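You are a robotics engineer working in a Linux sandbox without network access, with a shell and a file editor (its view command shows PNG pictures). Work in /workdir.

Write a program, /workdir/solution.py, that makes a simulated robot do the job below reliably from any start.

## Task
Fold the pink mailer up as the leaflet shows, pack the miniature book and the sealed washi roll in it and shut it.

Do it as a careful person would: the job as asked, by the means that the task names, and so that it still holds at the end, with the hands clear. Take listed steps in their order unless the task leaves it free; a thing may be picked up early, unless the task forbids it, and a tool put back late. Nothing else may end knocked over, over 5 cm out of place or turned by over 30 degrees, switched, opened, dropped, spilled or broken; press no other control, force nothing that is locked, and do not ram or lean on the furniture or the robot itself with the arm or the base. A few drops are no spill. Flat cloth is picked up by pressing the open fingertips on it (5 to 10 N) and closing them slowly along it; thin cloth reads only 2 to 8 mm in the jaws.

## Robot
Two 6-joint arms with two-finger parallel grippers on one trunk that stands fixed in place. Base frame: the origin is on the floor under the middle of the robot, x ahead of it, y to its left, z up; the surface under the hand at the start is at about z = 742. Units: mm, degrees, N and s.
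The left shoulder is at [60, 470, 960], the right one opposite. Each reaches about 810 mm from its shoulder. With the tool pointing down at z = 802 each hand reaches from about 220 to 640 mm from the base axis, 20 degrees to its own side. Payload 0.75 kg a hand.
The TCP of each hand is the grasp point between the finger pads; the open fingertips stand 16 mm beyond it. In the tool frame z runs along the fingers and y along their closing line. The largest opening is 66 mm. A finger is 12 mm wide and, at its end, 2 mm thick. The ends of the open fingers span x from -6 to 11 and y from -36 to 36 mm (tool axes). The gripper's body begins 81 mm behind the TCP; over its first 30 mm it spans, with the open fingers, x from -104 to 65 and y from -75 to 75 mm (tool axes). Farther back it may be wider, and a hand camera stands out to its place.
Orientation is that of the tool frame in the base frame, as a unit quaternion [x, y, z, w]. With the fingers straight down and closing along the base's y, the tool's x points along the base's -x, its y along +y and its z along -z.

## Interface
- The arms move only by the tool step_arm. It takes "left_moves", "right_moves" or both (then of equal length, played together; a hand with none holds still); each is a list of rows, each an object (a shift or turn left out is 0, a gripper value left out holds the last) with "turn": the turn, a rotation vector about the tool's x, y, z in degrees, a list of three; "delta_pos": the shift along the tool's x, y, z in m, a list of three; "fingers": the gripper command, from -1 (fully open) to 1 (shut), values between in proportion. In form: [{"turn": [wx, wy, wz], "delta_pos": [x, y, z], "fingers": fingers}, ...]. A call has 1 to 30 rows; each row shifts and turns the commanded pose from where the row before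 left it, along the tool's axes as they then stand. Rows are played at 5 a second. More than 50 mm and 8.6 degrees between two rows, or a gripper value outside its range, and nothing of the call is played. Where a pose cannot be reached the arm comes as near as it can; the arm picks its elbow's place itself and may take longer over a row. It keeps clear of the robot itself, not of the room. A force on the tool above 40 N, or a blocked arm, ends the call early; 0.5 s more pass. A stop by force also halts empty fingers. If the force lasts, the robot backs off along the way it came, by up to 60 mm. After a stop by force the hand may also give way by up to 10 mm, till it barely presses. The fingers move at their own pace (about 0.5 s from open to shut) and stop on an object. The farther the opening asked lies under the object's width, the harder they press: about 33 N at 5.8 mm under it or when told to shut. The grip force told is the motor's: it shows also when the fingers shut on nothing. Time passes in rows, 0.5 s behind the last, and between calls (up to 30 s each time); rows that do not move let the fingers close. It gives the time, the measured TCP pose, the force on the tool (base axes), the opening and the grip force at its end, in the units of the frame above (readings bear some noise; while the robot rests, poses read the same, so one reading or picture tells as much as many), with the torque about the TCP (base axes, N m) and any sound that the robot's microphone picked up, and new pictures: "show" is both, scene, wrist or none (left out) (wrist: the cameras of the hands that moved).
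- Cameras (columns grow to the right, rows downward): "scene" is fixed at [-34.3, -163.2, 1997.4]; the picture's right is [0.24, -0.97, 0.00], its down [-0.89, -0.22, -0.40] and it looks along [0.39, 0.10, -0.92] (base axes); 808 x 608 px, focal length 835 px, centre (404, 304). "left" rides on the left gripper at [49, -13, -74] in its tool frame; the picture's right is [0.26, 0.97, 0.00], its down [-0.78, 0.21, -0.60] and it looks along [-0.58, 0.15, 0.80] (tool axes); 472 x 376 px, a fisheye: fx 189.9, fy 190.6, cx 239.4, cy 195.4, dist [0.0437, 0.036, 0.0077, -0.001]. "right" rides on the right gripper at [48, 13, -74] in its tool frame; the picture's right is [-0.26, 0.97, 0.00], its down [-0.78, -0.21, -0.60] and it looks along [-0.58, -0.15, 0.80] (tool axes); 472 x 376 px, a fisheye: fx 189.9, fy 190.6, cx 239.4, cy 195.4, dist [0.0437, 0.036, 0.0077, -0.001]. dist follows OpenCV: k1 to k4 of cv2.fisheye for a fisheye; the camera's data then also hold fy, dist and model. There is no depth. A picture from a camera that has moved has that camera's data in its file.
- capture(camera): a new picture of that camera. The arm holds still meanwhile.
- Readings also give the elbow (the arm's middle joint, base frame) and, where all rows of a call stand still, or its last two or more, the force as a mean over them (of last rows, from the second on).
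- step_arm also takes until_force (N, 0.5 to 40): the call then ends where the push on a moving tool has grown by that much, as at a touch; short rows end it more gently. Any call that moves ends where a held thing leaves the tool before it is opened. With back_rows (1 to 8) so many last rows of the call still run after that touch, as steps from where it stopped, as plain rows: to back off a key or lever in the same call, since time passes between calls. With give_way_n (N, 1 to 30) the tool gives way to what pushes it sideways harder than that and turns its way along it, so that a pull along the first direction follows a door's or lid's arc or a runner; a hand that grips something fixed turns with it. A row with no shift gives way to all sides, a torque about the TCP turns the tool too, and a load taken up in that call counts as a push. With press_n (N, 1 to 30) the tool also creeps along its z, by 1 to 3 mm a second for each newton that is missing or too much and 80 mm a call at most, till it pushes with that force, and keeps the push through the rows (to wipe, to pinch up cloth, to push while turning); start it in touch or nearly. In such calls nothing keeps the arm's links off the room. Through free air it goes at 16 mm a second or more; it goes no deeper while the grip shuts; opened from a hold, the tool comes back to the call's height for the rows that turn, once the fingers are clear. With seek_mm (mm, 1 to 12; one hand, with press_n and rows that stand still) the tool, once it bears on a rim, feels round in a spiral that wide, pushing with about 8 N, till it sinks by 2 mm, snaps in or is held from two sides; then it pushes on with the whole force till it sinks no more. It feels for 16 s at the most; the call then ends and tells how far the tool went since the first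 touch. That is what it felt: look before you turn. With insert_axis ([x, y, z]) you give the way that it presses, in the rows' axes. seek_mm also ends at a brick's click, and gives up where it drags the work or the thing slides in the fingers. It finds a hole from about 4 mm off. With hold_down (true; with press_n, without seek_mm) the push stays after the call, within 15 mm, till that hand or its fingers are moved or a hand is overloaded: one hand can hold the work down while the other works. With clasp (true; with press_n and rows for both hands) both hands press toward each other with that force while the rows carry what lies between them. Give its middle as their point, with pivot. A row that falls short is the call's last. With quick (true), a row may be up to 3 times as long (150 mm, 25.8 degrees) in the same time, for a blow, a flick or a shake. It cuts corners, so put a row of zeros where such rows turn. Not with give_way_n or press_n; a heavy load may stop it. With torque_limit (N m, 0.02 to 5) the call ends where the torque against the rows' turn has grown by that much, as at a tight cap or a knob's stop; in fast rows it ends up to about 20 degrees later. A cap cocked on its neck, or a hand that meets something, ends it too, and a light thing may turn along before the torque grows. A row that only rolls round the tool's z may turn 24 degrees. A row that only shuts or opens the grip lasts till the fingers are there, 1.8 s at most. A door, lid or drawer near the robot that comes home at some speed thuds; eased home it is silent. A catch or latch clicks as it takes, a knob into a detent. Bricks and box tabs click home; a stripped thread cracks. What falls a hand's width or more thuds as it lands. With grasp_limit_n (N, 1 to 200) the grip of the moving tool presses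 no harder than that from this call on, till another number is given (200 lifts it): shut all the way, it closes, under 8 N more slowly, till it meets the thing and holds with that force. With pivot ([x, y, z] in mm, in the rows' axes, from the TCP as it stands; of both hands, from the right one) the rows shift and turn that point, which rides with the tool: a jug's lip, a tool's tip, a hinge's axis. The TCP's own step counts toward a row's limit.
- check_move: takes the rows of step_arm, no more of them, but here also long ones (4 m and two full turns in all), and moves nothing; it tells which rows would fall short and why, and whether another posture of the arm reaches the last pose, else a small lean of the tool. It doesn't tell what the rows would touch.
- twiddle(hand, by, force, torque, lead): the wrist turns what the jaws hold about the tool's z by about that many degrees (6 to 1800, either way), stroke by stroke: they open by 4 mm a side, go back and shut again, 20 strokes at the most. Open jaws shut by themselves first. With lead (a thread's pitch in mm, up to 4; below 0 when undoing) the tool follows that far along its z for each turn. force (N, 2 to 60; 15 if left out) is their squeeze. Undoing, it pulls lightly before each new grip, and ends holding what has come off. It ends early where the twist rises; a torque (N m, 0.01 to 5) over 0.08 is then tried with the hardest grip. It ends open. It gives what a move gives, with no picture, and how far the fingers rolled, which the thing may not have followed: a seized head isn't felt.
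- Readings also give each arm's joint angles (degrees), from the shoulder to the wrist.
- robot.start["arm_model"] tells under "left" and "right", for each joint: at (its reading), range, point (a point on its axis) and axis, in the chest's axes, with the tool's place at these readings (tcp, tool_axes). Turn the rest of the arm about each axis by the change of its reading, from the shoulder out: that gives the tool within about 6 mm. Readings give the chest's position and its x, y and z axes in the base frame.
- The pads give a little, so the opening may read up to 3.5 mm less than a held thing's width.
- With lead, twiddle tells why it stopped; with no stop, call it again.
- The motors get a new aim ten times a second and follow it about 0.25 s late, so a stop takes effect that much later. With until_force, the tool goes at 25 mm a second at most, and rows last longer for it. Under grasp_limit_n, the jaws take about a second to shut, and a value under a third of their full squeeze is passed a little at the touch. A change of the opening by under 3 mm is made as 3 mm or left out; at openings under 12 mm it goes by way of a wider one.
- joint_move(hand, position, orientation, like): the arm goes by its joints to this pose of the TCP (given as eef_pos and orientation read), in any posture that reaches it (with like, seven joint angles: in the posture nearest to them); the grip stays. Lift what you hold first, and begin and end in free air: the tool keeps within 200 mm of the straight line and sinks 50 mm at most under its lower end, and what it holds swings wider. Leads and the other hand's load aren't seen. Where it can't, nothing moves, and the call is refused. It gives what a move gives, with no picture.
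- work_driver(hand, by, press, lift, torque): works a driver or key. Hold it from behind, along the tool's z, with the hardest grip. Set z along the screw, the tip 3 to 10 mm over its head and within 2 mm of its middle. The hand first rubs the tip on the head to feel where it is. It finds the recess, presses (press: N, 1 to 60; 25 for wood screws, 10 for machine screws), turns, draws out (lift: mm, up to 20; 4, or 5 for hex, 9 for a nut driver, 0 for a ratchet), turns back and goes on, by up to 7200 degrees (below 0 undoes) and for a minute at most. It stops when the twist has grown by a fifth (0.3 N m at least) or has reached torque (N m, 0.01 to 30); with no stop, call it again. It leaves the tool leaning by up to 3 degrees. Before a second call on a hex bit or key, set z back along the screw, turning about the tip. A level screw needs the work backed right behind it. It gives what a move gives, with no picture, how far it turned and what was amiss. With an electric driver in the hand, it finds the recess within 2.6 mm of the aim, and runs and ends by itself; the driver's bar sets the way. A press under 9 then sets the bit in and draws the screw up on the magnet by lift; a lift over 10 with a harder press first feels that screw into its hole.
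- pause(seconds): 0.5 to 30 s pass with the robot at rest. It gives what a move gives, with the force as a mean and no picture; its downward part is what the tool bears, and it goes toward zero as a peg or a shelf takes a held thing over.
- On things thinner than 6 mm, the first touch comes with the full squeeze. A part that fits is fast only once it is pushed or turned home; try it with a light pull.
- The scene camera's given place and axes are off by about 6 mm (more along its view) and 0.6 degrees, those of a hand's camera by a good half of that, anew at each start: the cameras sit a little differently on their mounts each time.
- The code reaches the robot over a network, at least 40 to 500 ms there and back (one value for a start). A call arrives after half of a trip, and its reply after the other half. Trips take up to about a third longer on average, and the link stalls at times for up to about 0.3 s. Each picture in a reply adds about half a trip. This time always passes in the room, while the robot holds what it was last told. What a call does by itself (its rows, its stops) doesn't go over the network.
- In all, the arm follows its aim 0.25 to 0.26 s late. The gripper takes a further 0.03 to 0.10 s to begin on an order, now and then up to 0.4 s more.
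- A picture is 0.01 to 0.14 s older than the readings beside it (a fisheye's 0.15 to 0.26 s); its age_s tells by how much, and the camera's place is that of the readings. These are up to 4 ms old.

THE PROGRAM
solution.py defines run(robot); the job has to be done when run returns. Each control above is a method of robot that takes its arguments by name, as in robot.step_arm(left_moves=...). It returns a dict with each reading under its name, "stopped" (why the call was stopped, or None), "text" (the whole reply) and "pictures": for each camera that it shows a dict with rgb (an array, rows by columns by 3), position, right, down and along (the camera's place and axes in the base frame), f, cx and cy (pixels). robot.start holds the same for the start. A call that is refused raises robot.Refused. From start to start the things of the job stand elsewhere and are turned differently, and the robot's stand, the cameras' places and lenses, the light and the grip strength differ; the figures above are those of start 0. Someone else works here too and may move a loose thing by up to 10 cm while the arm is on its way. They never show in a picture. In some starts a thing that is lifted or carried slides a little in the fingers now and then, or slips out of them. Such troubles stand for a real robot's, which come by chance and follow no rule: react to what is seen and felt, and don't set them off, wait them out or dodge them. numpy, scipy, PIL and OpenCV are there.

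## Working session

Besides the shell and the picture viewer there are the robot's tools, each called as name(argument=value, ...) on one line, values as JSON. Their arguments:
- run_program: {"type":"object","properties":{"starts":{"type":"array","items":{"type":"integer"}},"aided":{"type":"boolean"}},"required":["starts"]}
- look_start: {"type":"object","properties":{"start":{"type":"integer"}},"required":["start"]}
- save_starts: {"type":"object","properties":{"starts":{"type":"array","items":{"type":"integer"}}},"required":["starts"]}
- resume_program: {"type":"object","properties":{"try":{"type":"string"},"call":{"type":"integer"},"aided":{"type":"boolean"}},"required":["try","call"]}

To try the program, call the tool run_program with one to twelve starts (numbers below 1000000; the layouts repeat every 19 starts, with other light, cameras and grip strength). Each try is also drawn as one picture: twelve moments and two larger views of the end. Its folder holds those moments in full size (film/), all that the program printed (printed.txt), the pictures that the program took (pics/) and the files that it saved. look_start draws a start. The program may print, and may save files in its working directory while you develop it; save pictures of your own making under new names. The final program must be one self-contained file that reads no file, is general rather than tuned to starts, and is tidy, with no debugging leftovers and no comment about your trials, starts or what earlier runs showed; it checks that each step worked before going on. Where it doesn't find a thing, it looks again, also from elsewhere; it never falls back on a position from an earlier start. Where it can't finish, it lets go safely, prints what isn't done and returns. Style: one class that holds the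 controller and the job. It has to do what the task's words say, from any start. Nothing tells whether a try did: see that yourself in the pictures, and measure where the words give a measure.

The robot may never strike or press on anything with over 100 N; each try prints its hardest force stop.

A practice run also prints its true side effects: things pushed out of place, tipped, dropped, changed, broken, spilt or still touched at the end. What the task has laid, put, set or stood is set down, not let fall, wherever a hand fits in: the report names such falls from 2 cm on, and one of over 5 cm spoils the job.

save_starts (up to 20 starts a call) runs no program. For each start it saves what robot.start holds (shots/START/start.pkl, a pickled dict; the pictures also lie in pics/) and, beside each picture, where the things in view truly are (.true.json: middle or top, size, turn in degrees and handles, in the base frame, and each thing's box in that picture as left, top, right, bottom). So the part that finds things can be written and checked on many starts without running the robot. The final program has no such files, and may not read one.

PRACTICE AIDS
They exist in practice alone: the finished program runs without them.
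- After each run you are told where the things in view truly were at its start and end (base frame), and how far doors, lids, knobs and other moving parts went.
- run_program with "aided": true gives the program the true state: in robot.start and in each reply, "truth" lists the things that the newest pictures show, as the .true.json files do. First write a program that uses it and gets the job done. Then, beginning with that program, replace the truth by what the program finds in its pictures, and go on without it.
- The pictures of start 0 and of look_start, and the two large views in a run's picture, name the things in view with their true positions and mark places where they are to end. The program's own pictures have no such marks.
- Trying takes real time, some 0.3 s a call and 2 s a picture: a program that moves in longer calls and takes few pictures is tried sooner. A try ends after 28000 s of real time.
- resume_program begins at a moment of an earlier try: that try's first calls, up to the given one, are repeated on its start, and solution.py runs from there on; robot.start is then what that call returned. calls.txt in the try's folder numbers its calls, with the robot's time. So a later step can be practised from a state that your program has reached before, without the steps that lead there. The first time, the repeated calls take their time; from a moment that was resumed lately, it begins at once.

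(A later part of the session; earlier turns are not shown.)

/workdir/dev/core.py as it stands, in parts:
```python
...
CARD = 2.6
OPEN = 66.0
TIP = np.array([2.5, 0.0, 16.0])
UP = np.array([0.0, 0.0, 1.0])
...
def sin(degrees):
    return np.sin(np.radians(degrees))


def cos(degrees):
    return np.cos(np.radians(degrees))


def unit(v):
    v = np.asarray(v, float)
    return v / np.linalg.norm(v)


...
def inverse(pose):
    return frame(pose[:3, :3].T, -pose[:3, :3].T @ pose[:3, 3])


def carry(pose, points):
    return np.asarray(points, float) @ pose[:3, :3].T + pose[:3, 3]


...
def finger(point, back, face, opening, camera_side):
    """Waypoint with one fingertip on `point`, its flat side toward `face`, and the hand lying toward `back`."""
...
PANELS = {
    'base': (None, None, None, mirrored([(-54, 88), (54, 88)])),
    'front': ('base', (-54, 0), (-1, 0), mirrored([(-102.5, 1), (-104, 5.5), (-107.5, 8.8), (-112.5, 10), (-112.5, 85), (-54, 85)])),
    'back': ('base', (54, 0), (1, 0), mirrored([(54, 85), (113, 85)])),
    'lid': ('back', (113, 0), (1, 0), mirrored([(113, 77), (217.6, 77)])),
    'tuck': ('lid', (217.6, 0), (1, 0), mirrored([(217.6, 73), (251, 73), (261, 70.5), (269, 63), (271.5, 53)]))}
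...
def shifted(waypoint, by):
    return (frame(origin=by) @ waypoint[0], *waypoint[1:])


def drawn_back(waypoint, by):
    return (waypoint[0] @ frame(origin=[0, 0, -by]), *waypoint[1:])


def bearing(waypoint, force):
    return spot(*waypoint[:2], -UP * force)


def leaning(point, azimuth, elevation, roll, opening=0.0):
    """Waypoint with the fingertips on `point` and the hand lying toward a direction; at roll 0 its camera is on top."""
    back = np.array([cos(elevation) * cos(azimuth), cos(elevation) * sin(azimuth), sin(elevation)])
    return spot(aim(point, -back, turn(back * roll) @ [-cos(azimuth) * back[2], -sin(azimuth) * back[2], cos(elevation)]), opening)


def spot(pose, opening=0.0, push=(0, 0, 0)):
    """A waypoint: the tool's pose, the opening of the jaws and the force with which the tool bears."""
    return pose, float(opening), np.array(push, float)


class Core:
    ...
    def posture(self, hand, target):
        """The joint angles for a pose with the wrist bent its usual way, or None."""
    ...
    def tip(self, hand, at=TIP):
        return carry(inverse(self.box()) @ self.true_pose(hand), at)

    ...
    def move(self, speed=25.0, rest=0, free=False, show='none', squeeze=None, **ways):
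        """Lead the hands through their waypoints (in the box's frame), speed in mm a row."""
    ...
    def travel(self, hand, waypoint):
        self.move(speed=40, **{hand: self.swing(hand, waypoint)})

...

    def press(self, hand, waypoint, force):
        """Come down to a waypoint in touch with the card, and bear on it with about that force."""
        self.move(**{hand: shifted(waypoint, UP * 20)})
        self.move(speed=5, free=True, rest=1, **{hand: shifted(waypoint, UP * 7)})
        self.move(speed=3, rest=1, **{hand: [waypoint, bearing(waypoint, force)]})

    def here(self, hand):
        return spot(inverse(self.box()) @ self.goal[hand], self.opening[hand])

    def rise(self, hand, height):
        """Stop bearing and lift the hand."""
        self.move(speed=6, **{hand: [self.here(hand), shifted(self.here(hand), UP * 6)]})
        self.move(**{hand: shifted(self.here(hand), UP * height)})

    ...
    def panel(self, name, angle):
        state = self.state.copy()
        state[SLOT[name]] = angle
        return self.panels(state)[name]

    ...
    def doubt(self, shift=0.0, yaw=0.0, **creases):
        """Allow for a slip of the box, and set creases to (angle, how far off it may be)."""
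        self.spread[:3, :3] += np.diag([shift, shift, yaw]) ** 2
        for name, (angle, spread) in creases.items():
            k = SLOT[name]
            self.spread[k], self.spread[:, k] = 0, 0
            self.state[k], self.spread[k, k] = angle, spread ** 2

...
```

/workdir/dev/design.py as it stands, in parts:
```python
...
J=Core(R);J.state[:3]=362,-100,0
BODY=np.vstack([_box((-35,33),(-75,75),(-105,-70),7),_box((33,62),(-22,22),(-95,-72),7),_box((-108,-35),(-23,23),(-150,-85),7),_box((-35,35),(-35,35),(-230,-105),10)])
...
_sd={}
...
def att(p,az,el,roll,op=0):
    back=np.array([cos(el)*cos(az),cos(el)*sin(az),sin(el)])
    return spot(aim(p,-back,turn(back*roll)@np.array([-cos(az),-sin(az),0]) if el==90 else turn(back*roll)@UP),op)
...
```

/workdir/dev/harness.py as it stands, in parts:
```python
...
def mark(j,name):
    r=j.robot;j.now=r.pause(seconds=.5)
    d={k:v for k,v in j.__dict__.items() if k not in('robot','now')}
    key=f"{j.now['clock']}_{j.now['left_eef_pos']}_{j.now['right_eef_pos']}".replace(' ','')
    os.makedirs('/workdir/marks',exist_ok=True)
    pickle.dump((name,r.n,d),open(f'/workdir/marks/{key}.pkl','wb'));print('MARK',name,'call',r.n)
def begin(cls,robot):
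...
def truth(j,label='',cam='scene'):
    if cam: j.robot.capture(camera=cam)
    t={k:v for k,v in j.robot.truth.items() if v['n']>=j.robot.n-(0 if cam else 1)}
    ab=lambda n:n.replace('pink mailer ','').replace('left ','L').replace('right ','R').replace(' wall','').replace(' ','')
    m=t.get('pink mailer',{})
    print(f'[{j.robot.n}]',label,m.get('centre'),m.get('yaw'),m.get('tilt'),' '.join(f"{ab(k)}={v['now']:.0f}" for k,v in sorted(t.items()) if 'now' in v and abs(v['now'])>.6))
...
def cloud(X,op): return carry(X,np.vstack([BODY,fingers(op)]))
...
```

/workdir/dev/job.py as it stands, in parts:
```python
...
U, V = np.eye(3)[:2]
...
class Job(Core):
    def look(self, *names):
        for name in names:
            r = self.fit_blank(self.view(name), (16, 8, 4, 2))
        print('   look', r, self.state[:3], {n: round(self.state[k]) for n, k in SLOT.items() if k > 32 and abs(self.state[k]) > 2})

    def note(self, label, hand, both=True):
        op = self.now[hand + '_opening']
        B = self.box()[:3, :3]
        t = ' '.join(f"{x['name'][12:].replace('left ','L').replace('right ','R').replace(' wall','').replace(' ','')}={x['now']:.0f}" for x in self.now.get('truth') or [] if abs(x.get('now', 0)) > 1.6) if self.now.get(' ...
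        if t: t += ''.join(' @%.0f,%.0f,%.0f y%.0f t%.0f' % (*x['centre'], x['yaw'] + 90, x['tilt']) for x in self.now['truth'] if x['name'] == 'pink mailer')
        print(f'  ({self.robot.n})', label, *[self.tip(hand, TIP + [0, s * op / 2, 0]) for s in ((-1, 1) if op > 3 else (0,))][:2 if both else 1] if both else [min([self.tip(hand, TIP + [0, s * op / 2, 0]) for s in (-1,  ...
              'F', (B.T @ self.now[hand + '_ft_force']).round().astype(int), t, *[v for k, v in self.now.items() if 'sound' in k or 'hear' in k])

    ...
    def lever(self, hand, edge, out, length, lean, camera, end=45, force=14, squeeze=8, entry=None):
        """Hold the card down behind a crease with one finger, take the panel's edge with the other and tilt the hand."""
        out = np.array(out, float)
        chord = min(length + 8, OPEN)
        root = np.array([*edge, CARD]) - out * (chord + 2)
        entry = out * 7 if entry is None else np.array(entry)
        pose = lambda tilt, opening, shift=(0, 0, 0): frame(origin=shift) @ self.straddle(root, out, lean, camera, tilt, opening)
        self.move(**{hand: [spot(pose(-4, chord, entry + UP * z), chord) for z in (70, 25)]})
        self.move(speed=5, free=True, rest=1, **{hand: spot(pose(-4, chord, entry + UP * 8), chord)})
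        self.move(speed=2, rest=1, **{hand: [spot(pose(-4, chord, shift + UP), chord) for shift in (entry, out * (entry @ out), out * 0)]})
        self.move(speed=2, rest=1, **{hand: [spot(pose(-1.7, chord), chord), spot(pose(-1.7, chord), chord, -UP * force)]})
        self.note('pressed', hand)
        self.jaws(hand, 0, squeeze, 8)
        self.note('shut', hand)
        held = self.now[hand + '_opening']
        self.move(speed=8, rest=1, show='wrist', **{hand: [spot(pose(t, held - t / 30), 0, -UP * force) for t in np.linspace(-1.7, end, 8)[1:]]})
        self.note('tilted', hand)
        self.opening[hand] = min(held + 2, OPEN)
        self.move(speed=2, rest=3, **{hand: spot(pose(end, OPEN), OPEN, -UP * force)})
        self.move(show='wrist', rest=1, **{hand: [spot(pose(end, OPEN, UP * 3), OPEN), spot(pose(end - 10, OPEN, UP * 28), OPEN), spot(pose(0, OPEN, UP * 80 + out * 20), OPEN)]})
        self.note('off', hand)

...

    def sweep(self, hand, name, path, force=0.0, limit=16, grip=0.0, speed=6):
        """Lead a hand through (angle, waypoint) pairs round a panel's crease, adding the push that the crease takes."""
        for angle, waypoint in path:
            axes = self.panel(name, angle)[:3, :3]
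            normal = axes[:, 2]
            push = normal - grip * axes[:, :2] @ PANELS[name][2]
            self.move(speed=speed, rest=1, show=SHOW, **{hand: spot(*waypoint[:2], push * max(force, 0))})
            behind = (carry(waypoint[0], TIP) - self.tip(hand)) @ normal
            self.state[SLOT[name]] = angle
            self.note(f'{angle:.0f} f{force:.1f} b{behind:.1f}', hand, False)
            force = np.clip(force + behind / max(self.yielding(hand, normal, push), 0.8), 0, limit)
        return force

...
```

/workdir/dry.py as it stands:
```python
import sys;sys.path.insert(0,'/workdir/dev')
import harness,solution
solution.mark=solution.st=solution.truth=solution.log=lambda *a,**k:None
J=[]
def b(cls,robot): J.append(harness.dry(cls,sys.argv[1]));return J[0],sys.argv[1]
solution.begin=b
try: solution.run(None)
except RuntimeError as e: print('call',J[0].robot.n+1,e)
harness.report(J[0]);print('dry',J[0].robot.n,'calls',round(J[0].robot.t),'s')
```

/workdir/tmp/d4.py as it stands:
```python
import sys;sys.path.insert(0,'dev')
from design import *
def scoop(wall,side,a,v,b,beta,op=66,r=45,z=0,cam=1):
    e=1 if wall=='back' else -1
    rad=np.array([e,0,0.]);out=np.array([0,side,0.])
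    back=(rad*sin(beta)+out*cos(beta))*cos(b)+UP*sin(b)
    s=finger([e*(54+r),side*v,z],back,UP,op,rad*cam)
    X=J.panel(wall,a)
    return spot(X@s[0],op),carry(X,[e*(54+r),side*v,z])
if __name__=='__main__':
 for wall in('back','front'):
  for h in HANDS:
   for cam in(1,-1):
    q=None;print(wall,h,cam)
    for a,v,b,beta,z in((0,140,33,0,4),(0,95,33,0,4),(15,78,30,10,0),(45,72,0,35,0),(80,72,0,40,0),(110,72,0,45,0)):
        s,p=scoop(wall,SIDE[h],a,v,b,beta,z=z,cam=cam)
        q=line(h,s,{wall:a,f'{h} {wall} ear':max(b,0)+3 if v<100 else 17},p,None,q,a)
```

```bash
cd /workdir
python3 - <<'E'
s=open('dev/job.py').read()
s=s.replace("grip=0.0, speed=6):","grip=0.0, speed=6, also=0):").replace("push * max(force, 0))","push * max(force, 0) + also)")
s=s.replace('''    def sweep(''','''    def feel(self, hand, waypoint, push):
        """Go to a waypoint just within something, with a push; gives the waypoint at which the hand was stopped."""
        self.move(speed=4, rest=2, **{hand: spot(*waypoint[:2], push)})
        way = unit(push)
        return shifted(waypoint, way * ((self.tip(hand) - carry(waypoint[0], TIP)) @ way))

    def sweep(''')
open('dev/job.py','w').write(s)
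E
cat > solution.py <<'E'
import sys; sys.path.insert(0,'/workdir/dev')
from job import *
from harness import *
def scoop(j,wall,a,v,r=48,z=0):
    e=1 if wall=='back' else -1
    t=min(a,92) if e>0 else a*.3
    b=np.interp(t,[8,28,55,75],[35,29,14,5]);beta=np.interp(t,[8,45],[0,20*(e>0)])
    back=(U*e*sin(beta)-V*cos(beta))*cos(b)+UP*sin(b)
    axes=j.panel(wall,t)[:3,:3]
    return finger(carry(j.panel(wall,a),[e*(54+r),-v,z]),axes@back,axes[:,2],OPEN,-U@axes.T)
def prod(j,wall,a,r,az,el,roll,z=-1.5,v=-62):
    e=1 if wall=='back' else -1
    return a,leaning(carry(j.panel(wall,a),[e*(54+r),v,z]),az,el,roll)
def lift(j,wall,end):
    S=lambda *a,**k:scoop(j,wall,*a,**k)
    w=S(0,148,r=44,z=1.5)
    j.travel('right',shifted(w,UP*70));j.move(right=shifted(w,UP*25))
    j.move(speed=5,rest=1,free=True,right=shifted(w,UP*6))
    low=j.feel('right',shifted(w,-UP*2.5),-UP*4);j.note('mat','right')
    dz=low[0][2,3]-w[0][2,3]+.5
    j.move(speed=5,right=[shifted(w,UP*(dz+1.5)),S(0,105,r=44,z=2.5+dz),S(0,95,r=44,z=1.5+dz)])
    w=S(0,84,r=44,z=1.5+dz);v=84-(j.feel('right',w,V*4)[0][1,3]-w[0][1,3]);j.note(f'corner {dz:.1f} {v:.1f}','right')
    f=j.sweep('right',wall,[(a,S(a,v,44,1.5+dz)) for a in np.linspace(0,end,9)[1:]],1.5,limit=8,also=V*3)
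    j.sweep('right',wall,[(a,S(a,v,44)) for a in (end-15,end-35)],f-2)
    w=S(.6*end-18,v,44,-3)
    j.move(speed=6,right=w);j.move(right=shifted(drawn_back(w,40),-V*50))
def run(robot):
    j,at=begin(Job,robot)
    if at=='ear':
        lift(j,'back',100)
        j.rise('left',50)
        hold=leaning([0,144,CARD+1.5],90,50,180,OPEN)
        j.travel('left',shifted(hold,UP*60));j.doubt(3,2,back=(51,8));j.look('left','right')
        j.press('left',hold,24)
        j.note('hold','left')
        mark(j,'b1');at='b1'
    if at=='b1':
        def P(a,r=None,**k):
            return prod(j,'back',a,r or np.interp(a,[50,100,150],[90,95,48]),np.interp(a,[50,90,135],[-58,-50,-45]),np.interp(a,[50,90,135,172],[5,20,40,55]),205,**k)
        w=P(50,z=-8)[1]
        j.travel('right',shifted(w,[0,-100,0]));j.move(speed=15,rest=1,free=True,right=w)
        f=j.sweep('right','back',[P(a) for a in(60,75,90,102,114,126,138,150,162,174,174)],.5,grip=.4)
        j.sweep('right','back',[P(a,48) for a in(160,145,130,115,100)],f-4)
        w=P(88,48,z=-6)[1]
        j.move(speed=6,right=w);j.move(right=drawn_back(w,50))
        j.doubt(5,3,back=(93,8));j.look('left','right');truth(j)
        mark(j,'b3')
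E
python3 dry.py ear | grep -v '^  ('
```

```text
   look None [365.5 -90.1  -0.1] {'back': 51, 'right back ear': 17}
call 81 OUT OF REACH right [ 492. -209.  810.] 3.0 [  10.   70.   56.   72.  105. -155.]
call hands lowL lowR xmin reachL reachR j5L j5R j6L j6R
69 [ 45  32  15 215  61 274  51  65 171   6]
80 [284  33   9 291 193  56  29  66  59  17]
81 [275  33   9 291 193  52  29 105  59  18]
CARD 
dry 80 calls 44 s
```

```bash
cd /workdir; cat > tmp/d8.py <<'E'
import sys;sys.path[:0]=['dev','tmp']
from d4 import *
J.state[:3]=368,-92,2
for a in(50,75):
 for r in(70,88):
  for az,el in((-75,8),(-65,10),(-58,12),(-50,18)):
    for roll in(180,225):
        X=J.panel('back',a);p=carry(X,[54+r,-62,-4]);s=att(p,az,el,roll)
        q=J.posture('right',J.box()@s[0]);Q=carry(inverse(X),cloud(s))
        from design import _sd
        i=np.clip((Q[:,:2]+400)*2,0,1599).astype(int)
        dep={n:round(Q[(_sd[n][i[:,0],i[:,1]]<3),2].max(initial=-99)) for n in('lid','right wing','tuck')}
        print(a,r,az,el,roll,None if q is None else q[[1,4,5]].round(),round(carry(s[0],BODY)[:,2].min()),*dep.values())
E
python3 tmp/d8.py
```

```text
50 70 -75 8 180 [  61.   86. -139.] 5 8 29 -99
50 70 -75 8 225 None -10 5 19 -99
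50 70 -65 10 180 [  66.   93. -132.] 8 6 23 -99
50 70 -65 10 225 None -7 3 12 -99
50 70 -58 12 180 [  70.   98. -128.] 12 5 20 -99
50 70 -58 12 225 [  69.   98. -173.] -4 3 11 -99
50 70 -50 18 180 None 22 5 19 -38
50 70 -50 18 225 None 7 6 12 -33
50 88 -75 8 180 [  61.   87. -136.] 19 8 30 -99
50 88 -75 8 225 None 3 5 19 -99
50 88 -65 10 180 [  66.   94. -129.] 22 6 23 -99
50 88 -65 10 225 [  66.   94. -174.] 7 3 12 -99
50 88 -58 12 180 None 25 5 20 -99
50 88 -58 12 225 [  70.  100. -170.] 10 3 10 -99
50 88 -50 18 180 None 36 5 19 -38
50 88 -50 18 225 None 21 6 11 -33
75 70 -75 8 180 [  56.   85. -142.] 21 5 19 -99
75 70 -75 8 225 [ 56.  85. 172.] 6 4 13 -99
75 70 -65 10 180 [  59.   91. -136.] 24 2 10 -99
75 70 -65 10 225 None 9 2 6 -99
75 70 -58 12 180 [  62.   96. -132.] 28 0 5 -99
75 70 -58 12 225 None 12 0 2 -99
75 70 -50 18 180 [  64.  100. -128.] 38 -1 2 -99
75 70 -50 18 225 [  64.  100. -174.] 23 -1 -2 -99
75 88 -75 8 180 [  54.   86. -140.] 38 5 19 -99
75 88 -75 8 225 [ 53.  86. 174.] 23 4 19 -99
75 88 -65 10 180 [  58.   92. -134.] 42 2 10 -99
75 88 -65 10 225 None 26 2 10 -99
75 88 -58 12 180 [  61.   97. -130.] 45 0 5 -99
75 88 -58 12 225 None 30 0 3 -99
75 88 -50 18 180 [  63.  101. -126.] 56 -1 2 -82
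75 88 -50 18 225 [  62.  101. -172.] 41 -1 -2 -77
```

```bash
cd /workdir; sed -i 's/\[-58,-50,-45\]/[-68,-54,-48]/; s/\[5,20,40,55\]),205/[10,20,40,55]),185/; s/\[90,95,48\]/[88,92,48]/; s/z=-1.5,v=-62/z=-1.5,v=-65/; s/w=P(50,z=-8)/w=P(48,z=-10)/; s/t=min(a,92)/t=min(a,86)/' solution.py; python3 dry.py ear | grep -v '^  ('
```

```text
   look None [365.5 -90.1  -0.1] {'back': 51, 'right back ear': 17}
   look None [365.5 -90.1  -0.1] {'back': 93, 'right back ear': 17}
call hands lowL lowR xmin reachL reachR j5L j5R j6L j6R
CARD 82r:right wing=6 83r:right wing=4 84r:right wing=6 86l:left wing=7
dry 99 calls 68 s
```

resume_program(try="runs/031_start10", call=55, aided=true)

```text
start 10: the program ran to its end; ended at 209 s after 51 calls; force stops 0; side effects: mailer left roll is still touched; picture: runs/035_start10/film.png
truly, at the start (base frame, mm): pink mailer middle [316.0, 61.0, 743.0], turned -92.0 degrees; miniature book middle [476.0, -193.0, 751.0], turned 166.0 degrees; pink mailer inside top [320.0, 61.0, 745.0], turned -92.0 degrees; sealed washi roll middle [553.0, 236.0, 750.0], turned -68.0 degrees; pink mailer left inner wall middle [322.0, 244.0, 743.0], turned to 0.0 degrees (shut 90.0, open 0.0); pink mailer left wall top middle [321.0, 212.0, 743.0], turned to 0.0 degrees (shut 90.0, open 0.0); pink mailer left back ear middle [402.0, 167.0, 743.0], turned to 0.0 degrees (shut 90.0, open 0.0); pink mailer left outer wall middle [320.0, 179.0, 743.0], turned to -0.0 degrees (shut 90.0, open 0.0); folded blue t-shirt middle [369.0, 420.0, 773.0], turned -89.0 degrees; pink mailer left lid wing middle [485.0, 154.0, 743.0], turned to 0.0 degrees (shut 90.0, open 0.0); pink mailer left front ear middle [238.0, 172.0,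 743.0], turned to -0.0 degrees (shut 90.0, open 0.0); folded blue t-shirt middle [379.0, 424.0, 752.0], turned -91.0 degrees; pink mailer right wall top middle [311.0, -90.0, 743.0], turned to 0.0 degrees (shut 90.0, open 0.0); pink mailer right inner wall middle [310.0, -122.0, 743.0], turned to 0.0 degrees (shut 90.0, open 0.0); pink mailer right outer wall middle [312.0, -57.0, 743.0], turned to -0.0 degrees (shut 90.0, open 0.0); pink mailer right back ear middle [395.0, -50.0, 743.0], turned to 0.0 degrees (shut 90.0, open 0.0)
truly, at the end (base frame, mm): pink mailer middle [362.0, -89.0, 744.0], turned -92.0 degrees; miniature book middle [274.0, -433.0, 749.0], turned -180.0 degrees; pink mailer inside top [366.0, -89.0, 745.0], turned -92.0 degrees; sealed washi roll middle [553.0, 236.0, 750.0], turned -68.0 degrees; pink mailer left wall top middle [367.0, 62.0, 743.0], turned to 0.3 degrees (shut 90.0, open 0.0); pink mailer left inner wall middle [368.0, 94.0, 744.0], turned to 0.0 degrees (shut 90.0, open 0.0); pink mailer left outer wall middle [366.0, 29.0, 743.0], turned to -0.1 degrees (shut 90.0, open 0.0); pink mailer right lid wing middle [419.0, -189.0, 855.0], turned to 1.4 degrees (shut 90.0, open 0.0); pink mailer right back ear middle [416.0, -199.0, 771.0], turned to -5.4 degrees (shut 90.0, open 0.0); pink mailer left back ear middle [426.0, 18.0, 771.0], turned to -10.6 degrees (shut 90.0, open 0.0); pink mailer left front ear middle [283.0, 23.0, 744.0], turned to 1.3 degrees (shut 90.0, open 0.0); pink mailer left lid wing middle [425.0, 8.0, 855.0], turned to 0.0 degrees (shut 90.0, open 0.0); pink mailer lid middle [422.0, -91.0, 855.0], turned to 1.4 degrees (shut 90.0, open 0.0); pink mailer back wall middle [418.0, -90.0, 773.0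], turned to 86.0 degrees (shut 90.0, open 0.0); pink mailer right outer wall middle [358.0, -207.0, 744.0], turned to 0.3 degrees (shut 90.0, open 0.0); pink mailer right wall top middle [357.0, -239.0, 744.0], turned to 1.1 degrees (shut 90.0, open 0.0)
truly, parts that move: pink mailer left inner wall turns from 90 (shut) to 0 (open) degrees: 0 at the start, 0 to 0 on the way, 0 at the end; pink mailer left wall top turns from 90 (shut) to 0 (open) degrees: 0 at the start, 0 to 4.8 on the way, 0.3 at the end; pink mailer left back ear turns from 90 (shut) to 0 (open) degrees: 0 at the start, -26.9 to 0.1 on the way, -10.6 at the end; pink mailer left outer wall turns from 90 (shut) to 0 (open) degrees: -0 at the start, -0.1 to 2.8 on the way, -0.1 at the end; pink mailer left lid wing turns from 90 (shut) to 0 (open) degrees: 0 at the start, 0 to 0 on the way, 0 at the end; pink mailer left front ear turns from 90 (shut) to 0 (open) degrees: -0 at the start, -0 to 2.2 on the way, 1.3 at the end; pink mailer right wall top turns from 90 (shut) to 0 (open) degrees: 0 at the start, 0 to 2.9 on the way, 1.1 at the end; pink mailer right inner wall turns from 90 (shut) to 0 (open) degrees: 0 at the start, 0 to 0 on the way, -0 at the end
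6,743 y1 t0
  (68) 88 f7.6 b-0.1 [ 53.9 -86.3  46.3] F [ 7 -5  0] Rbackear=21 back=88 @368,-86,743 y1 t0
  (69) 100 f7.6 b1.9 [ 46.3 -86.7  44.9] F [10 -2 -3] Rbackear=23 back=96 @367,-86,743 y0 t0
  (70) 85 f6.0 b-7.0 [ 51.7 -84.2  40.1] F [ 0 -1  2] Rbackear=19 back=90 @367,-86,743 y0 t0
  (71) 65 f2.6 b-2.9 [ 70.  -85.3  39.9] F [-1  0 -2] Rbackear=19 back=64 @367,-86,743 y0 t0
   look (107, 0.33) [364.5 -91.   -0.3] {'back': 46, 'right back ear': 20}
  (81) hold [-33.  143.8   6.5] [ 32.7 143.7   6.7] op 65.7 F [-1  3 34] 
MARK b1 call 82
  (85) 60 f0.5 b-0.0 [100.  -64.6  75.4] F [ 8  2 -5] Lwalltop=4 Louter=2 Rlidwing=4 Rbackear=19 back=59 @368,-86,756 y0 t6
  (86) 75 f0.5 b1.2 [ 80.6 -64.8  85.2] F [ 9  2 -4] Lwalltop=5 Louter=2 Rlidwing=5 Rbackear=19 Lbackear=-2 back=70 @368,-86,759 y0 t7
  (87) 90 f1.1 b1.5 [ 58.3 -66.9  90.7] F [8 3 0] Lwalltop=3 Louter=2 Rbackear=19 back=90 @368,-87,755 y0 t5
  (88) 102 f1.8 b1.2 [ 39.5 -66.6  88.6] F [8 1 0] Rbackear=19 lid=3 back=100 @368,-87,744 y0 t0
  (89) 114 f2.3 b3.3 [ 27.4 -66.2  76.1] F [8 1 0] Rbackear=18 lid=4 back=112 Router=-6 Rwalltop=3 @368,-87,746 y0 t1
  (90) 126 f3.9 b-1.0 [ 15.3 -66.6  57.7] F [ 7  1 -1] lid=2 back=127 @368,-87,744 y0 t0
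  (91) 138 f3.3 b2.9 [ 13.2 -64.2  45.8] F [5 2 2] Lbackear=-2 back=136 @368,-87,744 y0 t0
  (92) 150 f5.0 b8.8 [ 21.  -64.4  33.7] F [ 6  2 11] Rbackear=-5 Lbackear=-5 back=139 @368,-87,743 y0 t0
  (93) 162 f11.3 b14.4 [ 21.7 -64.4  29.9] F [ 5  2 14] Rbackear=-11 Lbackear=-11 back=142 @368,-87,743 y0 t0
  (94) 174 f16.0 b17.1 [ 26.  -65.2  24.2] F [ 6  4 19] Rbackear=-18 Lbackear=-17 back=144 @368,-87,743 y0 t0
  (95) 174 f16.0 b16.6 [ 25.7 -65.2  23.8] F [ 6  4 17] Rbackear=-21 Lbackear=-20 back=146 @368,-87,743 y0 t0
  (96) 160 f12.0 b7.2 [ 20.  -66.5  24.3] F [ 6  1 14] Rbackear=-25 Lbackear=-24 back=147 @365,-88,743 y-1 t0
  (97) 145 f16.0 b-5.5 [ 14.3 -67.6  25.8] F [ 6 -3 11] Rbackear=-28 Lbackear=-27 back=148 @362,-88,743 y-2 t0
  (98) 130 f13.0 b-16.4 [ 13.  -66.1  29. ] F [ 0 -5  5] Rbackear=-25 Lbackear=-25 back=145 @362,-89,744 y-2 t0
  (99) 115 f5.2 b-9.5 [ 27.4 -62.9  42.4] F [-5 -2  2] Rbackear=-5 Lbackear=-11 back=116 @362,-89,744 y-2 t0
  (100) 100 f0.9 b-0.8 [ 47.7 -65.9  48.6] F [-4 -1  2] Rbackear=-5 Lbackear=-11 back=92 @362,-89,744 y-2 t0
   look (15, 0.27) [356.6 -97.6  -4.2] {'back': 93, 'right back ear': 20}
[105]  [362.0, -89.0, 744.0] -92.0 0 back=86 Lbackear=-11 Lfrontear=1 lid=1 Rbackear=-5 Rlidwing=1 Rwalltop=1
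MARK b3 call 106
```

```bash
cd /workdir; head -16 runs/035_start10/printed.txt
```

```text
RESUME ear 0.3
  (59) mat [  99.5 -148.     3.5] [  99.9 -111.5   56.1] op 64.0 F [-7 -4 14] 
  (61) corner 1.8 86.7 [ 99.6 -86.7   3.5] [ 99.7 -48.9  57.4] op 65.9 F [-3 -6  4] 
  (62) 12 f1.5 b1.8 [ 97.  -86.2  11.1] F [ 8  1 -8] Rbackear=33 back=12 @368,-86,743 y1 t0
  (63) 25 f3.2 b3.0 [ 93.8 -86.7  18.9] F [  8   1 -10] Rbackear=32 back=22 @368,-86,744 y1 t0
  (64) 38 f6.4 b2.0 [ 89.1 -87.   28.2] F [ 7 -2 -8] Rbackear=28 back=35 @368,-86,744 y1 t0
  (65) 50 f8.0 b0.8 [ 81.7 -87.   36.1] F [ 6 -4 -1] Rbackear=22 back=49 @368,-86,743 y1 t0
  (66) 62 f8.0 b-0.4 [ 72.2 -86.   41.5] F [ 6 -5  1] Rbackear=22 back=63 @368,-86,743 y1 t0
  (67) 75 f7.7 b-0.1 [ 63.5 -86.1  44.8] F [ 7 -4  3] Rbackear=21 back=75 @368,-86,743 y1 t0
  (68) 88 f7.6 b-0.1 [ 53.9 -86.3  46.3] F [ 7 -5  0] Rbackear=21 back=88 @368,-86,743 y1 t0
  (69) 100 f7.6 b1.9 [ 46.3 -86.7  44.9] F [10 -2 -3] Rbackear=23 back=96 @367,-86,743 y0 t0
  (70) 85 f6.0 b-7.0 [ 51.7 -84.2  40.1] F [ 0 -1  2] Rbackear=19 back=90 @367,-86,743 y0 t0
  (71) 65 f2.6 b-2.9 [ 70.  -85.3  39.9] F [-1  0 -2] Rbackear=19 back=64 @367,-86,743 y0 t0
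   look (107, 0.33) [364.5 -91.   -0.3] {'back': 46, 'right back ear': 20}
  (81) hold [-33.  143.8   6.5] [ 32.7 143.7   6.7] op 65.7 F [-1  3 34] 
MARK b1 call 82
```

```bash
cd /workdir
python3 - <<'E'
s=open('dev/core.py').read()
a=s.index("    def press(");b=s.index("    def here(")
s=s[:a]+'''    def feel(self, hand, waypoint, push):
        """Go to a waypoint just within something, with a push; gives the waypoint at which the hand was stopped."""
        self.move(speed=4, rest=2, **{hand: spot(*waypoint[:2], push)})
        way = unit(push)
        return shifted(waypoint, way * ((self.tip(hand) - carry(waypoint[0], TIP)) @ way))

    def land(self, hand, waypoint):
        """Come down onto the surface at a waypoint; gives the waypoint at the height where it was felt."""
        self.move(**{hand: shifted(waypoint, UP * 22)})
        self.move(speed=5, free=True, rest=1, **{hand: shifted(waypoint, UP * 7)})
        return self.feel(hand, shifted(waypoint, -UP * 2), -UP * 4)

    def press(self, hand, waypoint, force):
        """Come down on the card at a waypoint and bear on it with about that force."""
        self.move(speed=3, rest=1, **{hand: bearing(self.land(hand, waypoint), force)})

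'''+s[b:]
open('dev/core.py','w').write(s)
s=open('dev/job.py').read()
a=s.index("    def feel(");b=s.index("    def sweep(")
s=s[:a]+s[b:]
s=s.replace("        self.move(**{hand: [spot(pose(-4, chord, entry + UP * z), chord) for z in (70, 25)]})\n","        self.travel(hand, spot(pose(-4, chord, entry + UP * 80), chord))\n        self.move(**{hand: spot(pose(-4, chord, entry + UP * 25), chord)})\n")
s+='''
    def hold_down(self, hand, waypoint, force):
        self.travel(hand, shifted(waypoint, UP * 75))
        self.press(hand, waypoint, force)

    def on_wall(self, wall, angle, radius, v, z=0.0):
        return carry(self.panel(wall, angle), [PANELS[wall][2][0] * (54 + radius), v, z])

    def lift_wall(self, wall, end=100):
        """Slide a finger under the wall's right ear up to the wall's end, and lead that round the crease."""
        def scoop(angle, v, z=0.0):
            roll = min(angle, 86) if wall == 'back' else angle * 0.3
            slope, lean = np.interp(roll, [8, 28, 55, 75], [35, 29, 14, 5]), np.interp(roll, [8, 45], [0, 20 * (wall == 'back')])
            axes = self.panel(wall, roll)[:3, :3]
            back = axes @ [sin(lean) * cos(slope), -cos(lean) * cos(slope), sin(slope)]
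            return finger(self.on_wall(wall, angle, 44, -v, z), back, axes[:, 2], OPEN, -axes[:, 0] if wall == 'front' else -axes[:, 0])

        start = scoop(0, 148, 1.5)
        self.travel('right', shifted(start, UP * 70))
        z = 2 + self.land('right', start)[0][2, 3] - start[0][2, 3]
        self.move(speed=5, right=[scoop(0, 148, z + 1.5), scoop(0, 105, z + 1), scoop(0, 95, z)])
        corner = scoop(0, 84, z)
        v = 84 - (self.feel('right', corner, V * 4)[0][1, 3] - corner[0][1, 3])
        self.note(f'corner {z:.1f} {v:.1f}', 'right')
        force = self.sweep('right', wall, [(a, scoop(a, v, z)) for a in np.linspace(0, end, 9)[1:]], 2, limit=8, also=V * 3)
        rest = 0.6 * (end - 15)
        self.unwind('right', wall, [(a, scoop(a, v, z)) for a in np.linspace(end, rest, 4)[1:]], force * 0.5)
        clear = scoop(rest - 6, v, -3)
        self.move(speed=10, right=[clear, shifted(drawn_back(clear, 40), -V * 50)])
        self.doubt(3, 2, **{wall: (rest - 3, 6)})

    def unwind(self, hand, name, path, force):
        """Follow a panel as it springs back, with ever less push."""
        pushes = np.linspace(force, 0, len(path))
        self.move(speed=6, rest=1, **{hand: [spot(*way[:2], self.panel(name, a)[:3, 2] * push) for (a, way), push in zip(path, pushes)]})

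    def crease_back_wall(self):
        def prod(angle, z=-1.5, radius=None):
            point = self.on_wall('back', angle, radius or np.interp(angle, [50, 105, 145], [88, 92, 56]), -65, z)
            return angle, leaning(point, np.interp(angle, [50, 90, 135], [-68, -54, -48]), np.interp(angle, [50, 90, 135, 170], [10, 20, 40, 55]), 185)

        start = prod(46, -10)[1]
        self.travel('right', shifted(start, -V * 100))
        self.move(speed=15, rest=1, free=True, right=start)
        force = self.sweep('right', 'back', [prod(a) for a in (60, 75, 90, 102, 114, 126)], 0.5, grip=0.3)
        self.sweep('right', 'back', [prod(a) for a in (138, 148, 158, 166, 166)], force + 1, limit=13)
        self.unwind('right', 'back', [prod(a, radius=54) for a in (145, 130, 115, 100, 90)], 5)
        clear = prod(82, -6, 54)[1]
        self.move(speed=10, right=[clear, shifted(clear, -V * 110)])
        self.doubt(4, 2, back=(88, 5))

    def crease_front_wall(self):
        def prod(angle, off=0.0):
            edge = self.on_wall('front', angle, 58.5, 22)
            down = self.panel('front', max(angle, 70))[:3, 0]
            return angle, finger(edge + down * 7 - U * off, [-sin(20), 0, cos(20)], U, 26, V)

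        start = prod(46, 8)[1]
        self.travel('right', shifted(start, UP * 70))
        self.move(speed=10, rest=1, free=True, right=start)
        self.sweep('right', 'front', [prod(a) for a in (60, 75, 90, 102, 114, 126, 138, 148, 158, 166, 166)], 0.5, limit=13)
        self.unwind('right', 'front', [prod(a) for a in (145, 130, 115, 100, 90)], 5)
        self.move(speed=10, right=[prod(86, 6)[1], shifted(prod(86, 6)[1], UP * 50)])
        self.doubt(4, 2, front=(88, 5))
'''
s=s.replace("-axes[:, 0] if wall == 'front' else -axes[:, 0]","-axes[:, 0]")
open('dev/job.py','w').write(s)
E
cat > solution.py <<'E'
import sys; sys.path.insert(0,'/workdir/dev')
from job import *
from harness import *
def run(robot):
    j,at=begin(Job,robot)
    if at=='work':
        j.lever('left',[0,211],V,57,-33,1,end=40,force=18,squeeze=7)
        j.doubt(3,2,**{'left inner':(15,6)})
        j.lever('right',[0,-211],-V,57,0,1,end=45,force=18,squeeze=7)
        j.doubt(3,2,**{'right inner':(18,6)});j.look('left','right')
        j.lever('right',[80,-135],-V,50,0,1,end=36,force=18,squeeze=7)
        j.lever('right',[-80,-135],-V,50,0,1,end=36,force=18,squeeze=7)
        j.doubt(4,2,**{'right back ear':(17,6),'right front ear':(17,6)});j.look('left','right')
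        mark(j,'pre');at='pre'
    if at=='pre':
        j.hold_down('left',leaning([-15,20,CARD+1.5],170,55,90),15)
        j.lift_wall('back')
        j.rise('left',60);j.look('left','right')
        j.hold_down('left',leaning([15,25,CARD+1.5],110,62,90),15)
        j.lift_wall('front')
        j.rise('left',75);j.look('left','right')
        mark(j,'lifted');at='lifted'
    if at=='lifted':
        j.hold_down('left',leaning([0,144,CARD+1.5],90,50,180,OPEN),22);j.note('hold','left')
        j.crease_back_wall()
        j.crease_front_wall()
        j.rise('left',75);j.look('left','right');truth(j)
        mark(j,'walls')
E
python3 dry.py work | grep -v '^  ('
```

```text
   look None [365.4 -91.8   0.1] {'left inner': 15, 'right inner': 18}
   look None [365.4 -91.8   0.1] {'left inner': 15, 'right front ear': 17, 'right back ear': 17, 'right inner': 18}
   look None [365.4 -91.8   0.1] {'back': 48, 'left inner': 15, 'right front ear': 17, 'right back ear': 17, 'right inner': 18}
   look None [365.4 -91.8   0.1] {'front': 48, 'back': 48, 'left inner': 15, 'right front ear': 17, 'right back ear': 17, 'right inner': 18}
call 147 OUT OF REACH right [271. -72. 837.] 3.5 [ 70.  25. 102. -25.  49. 175.]
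call hands lowL lowR xmin reachL reachR j5L j5R j6L j6R
79 [  1 103 169 206  59 262  43  48  96 128]
80 [  1  54 169 215  60 262  53  48 166 128]
81 [  2  39 169 215  60 262  52  48 169 128]
82 [  1  30 169 215  59 262  51  48 170 128]
83 [  1  30 169 215  59 262  51  48 171 128]
84 [  8  30  86 215  59 190  51  50 171 137]
145 [ 61  31  28 253 192 101  29  53  59   1]
147 [ 89  31 146 230 192 179  29  50  59   0]
CARD 96r:right inner=7 97r:right inner=6 98r:right wing=3 99r:right wing=-0 119l:left front ear=7 120l:left front ear=-0 121l:left front ear=-1 122l:left front ear=-1 132r:right wing=5 133r:right wing=4 134r:right wing=6 136l:left wing=5 145r:tuck=-1
dry 146 calls 210 s
```

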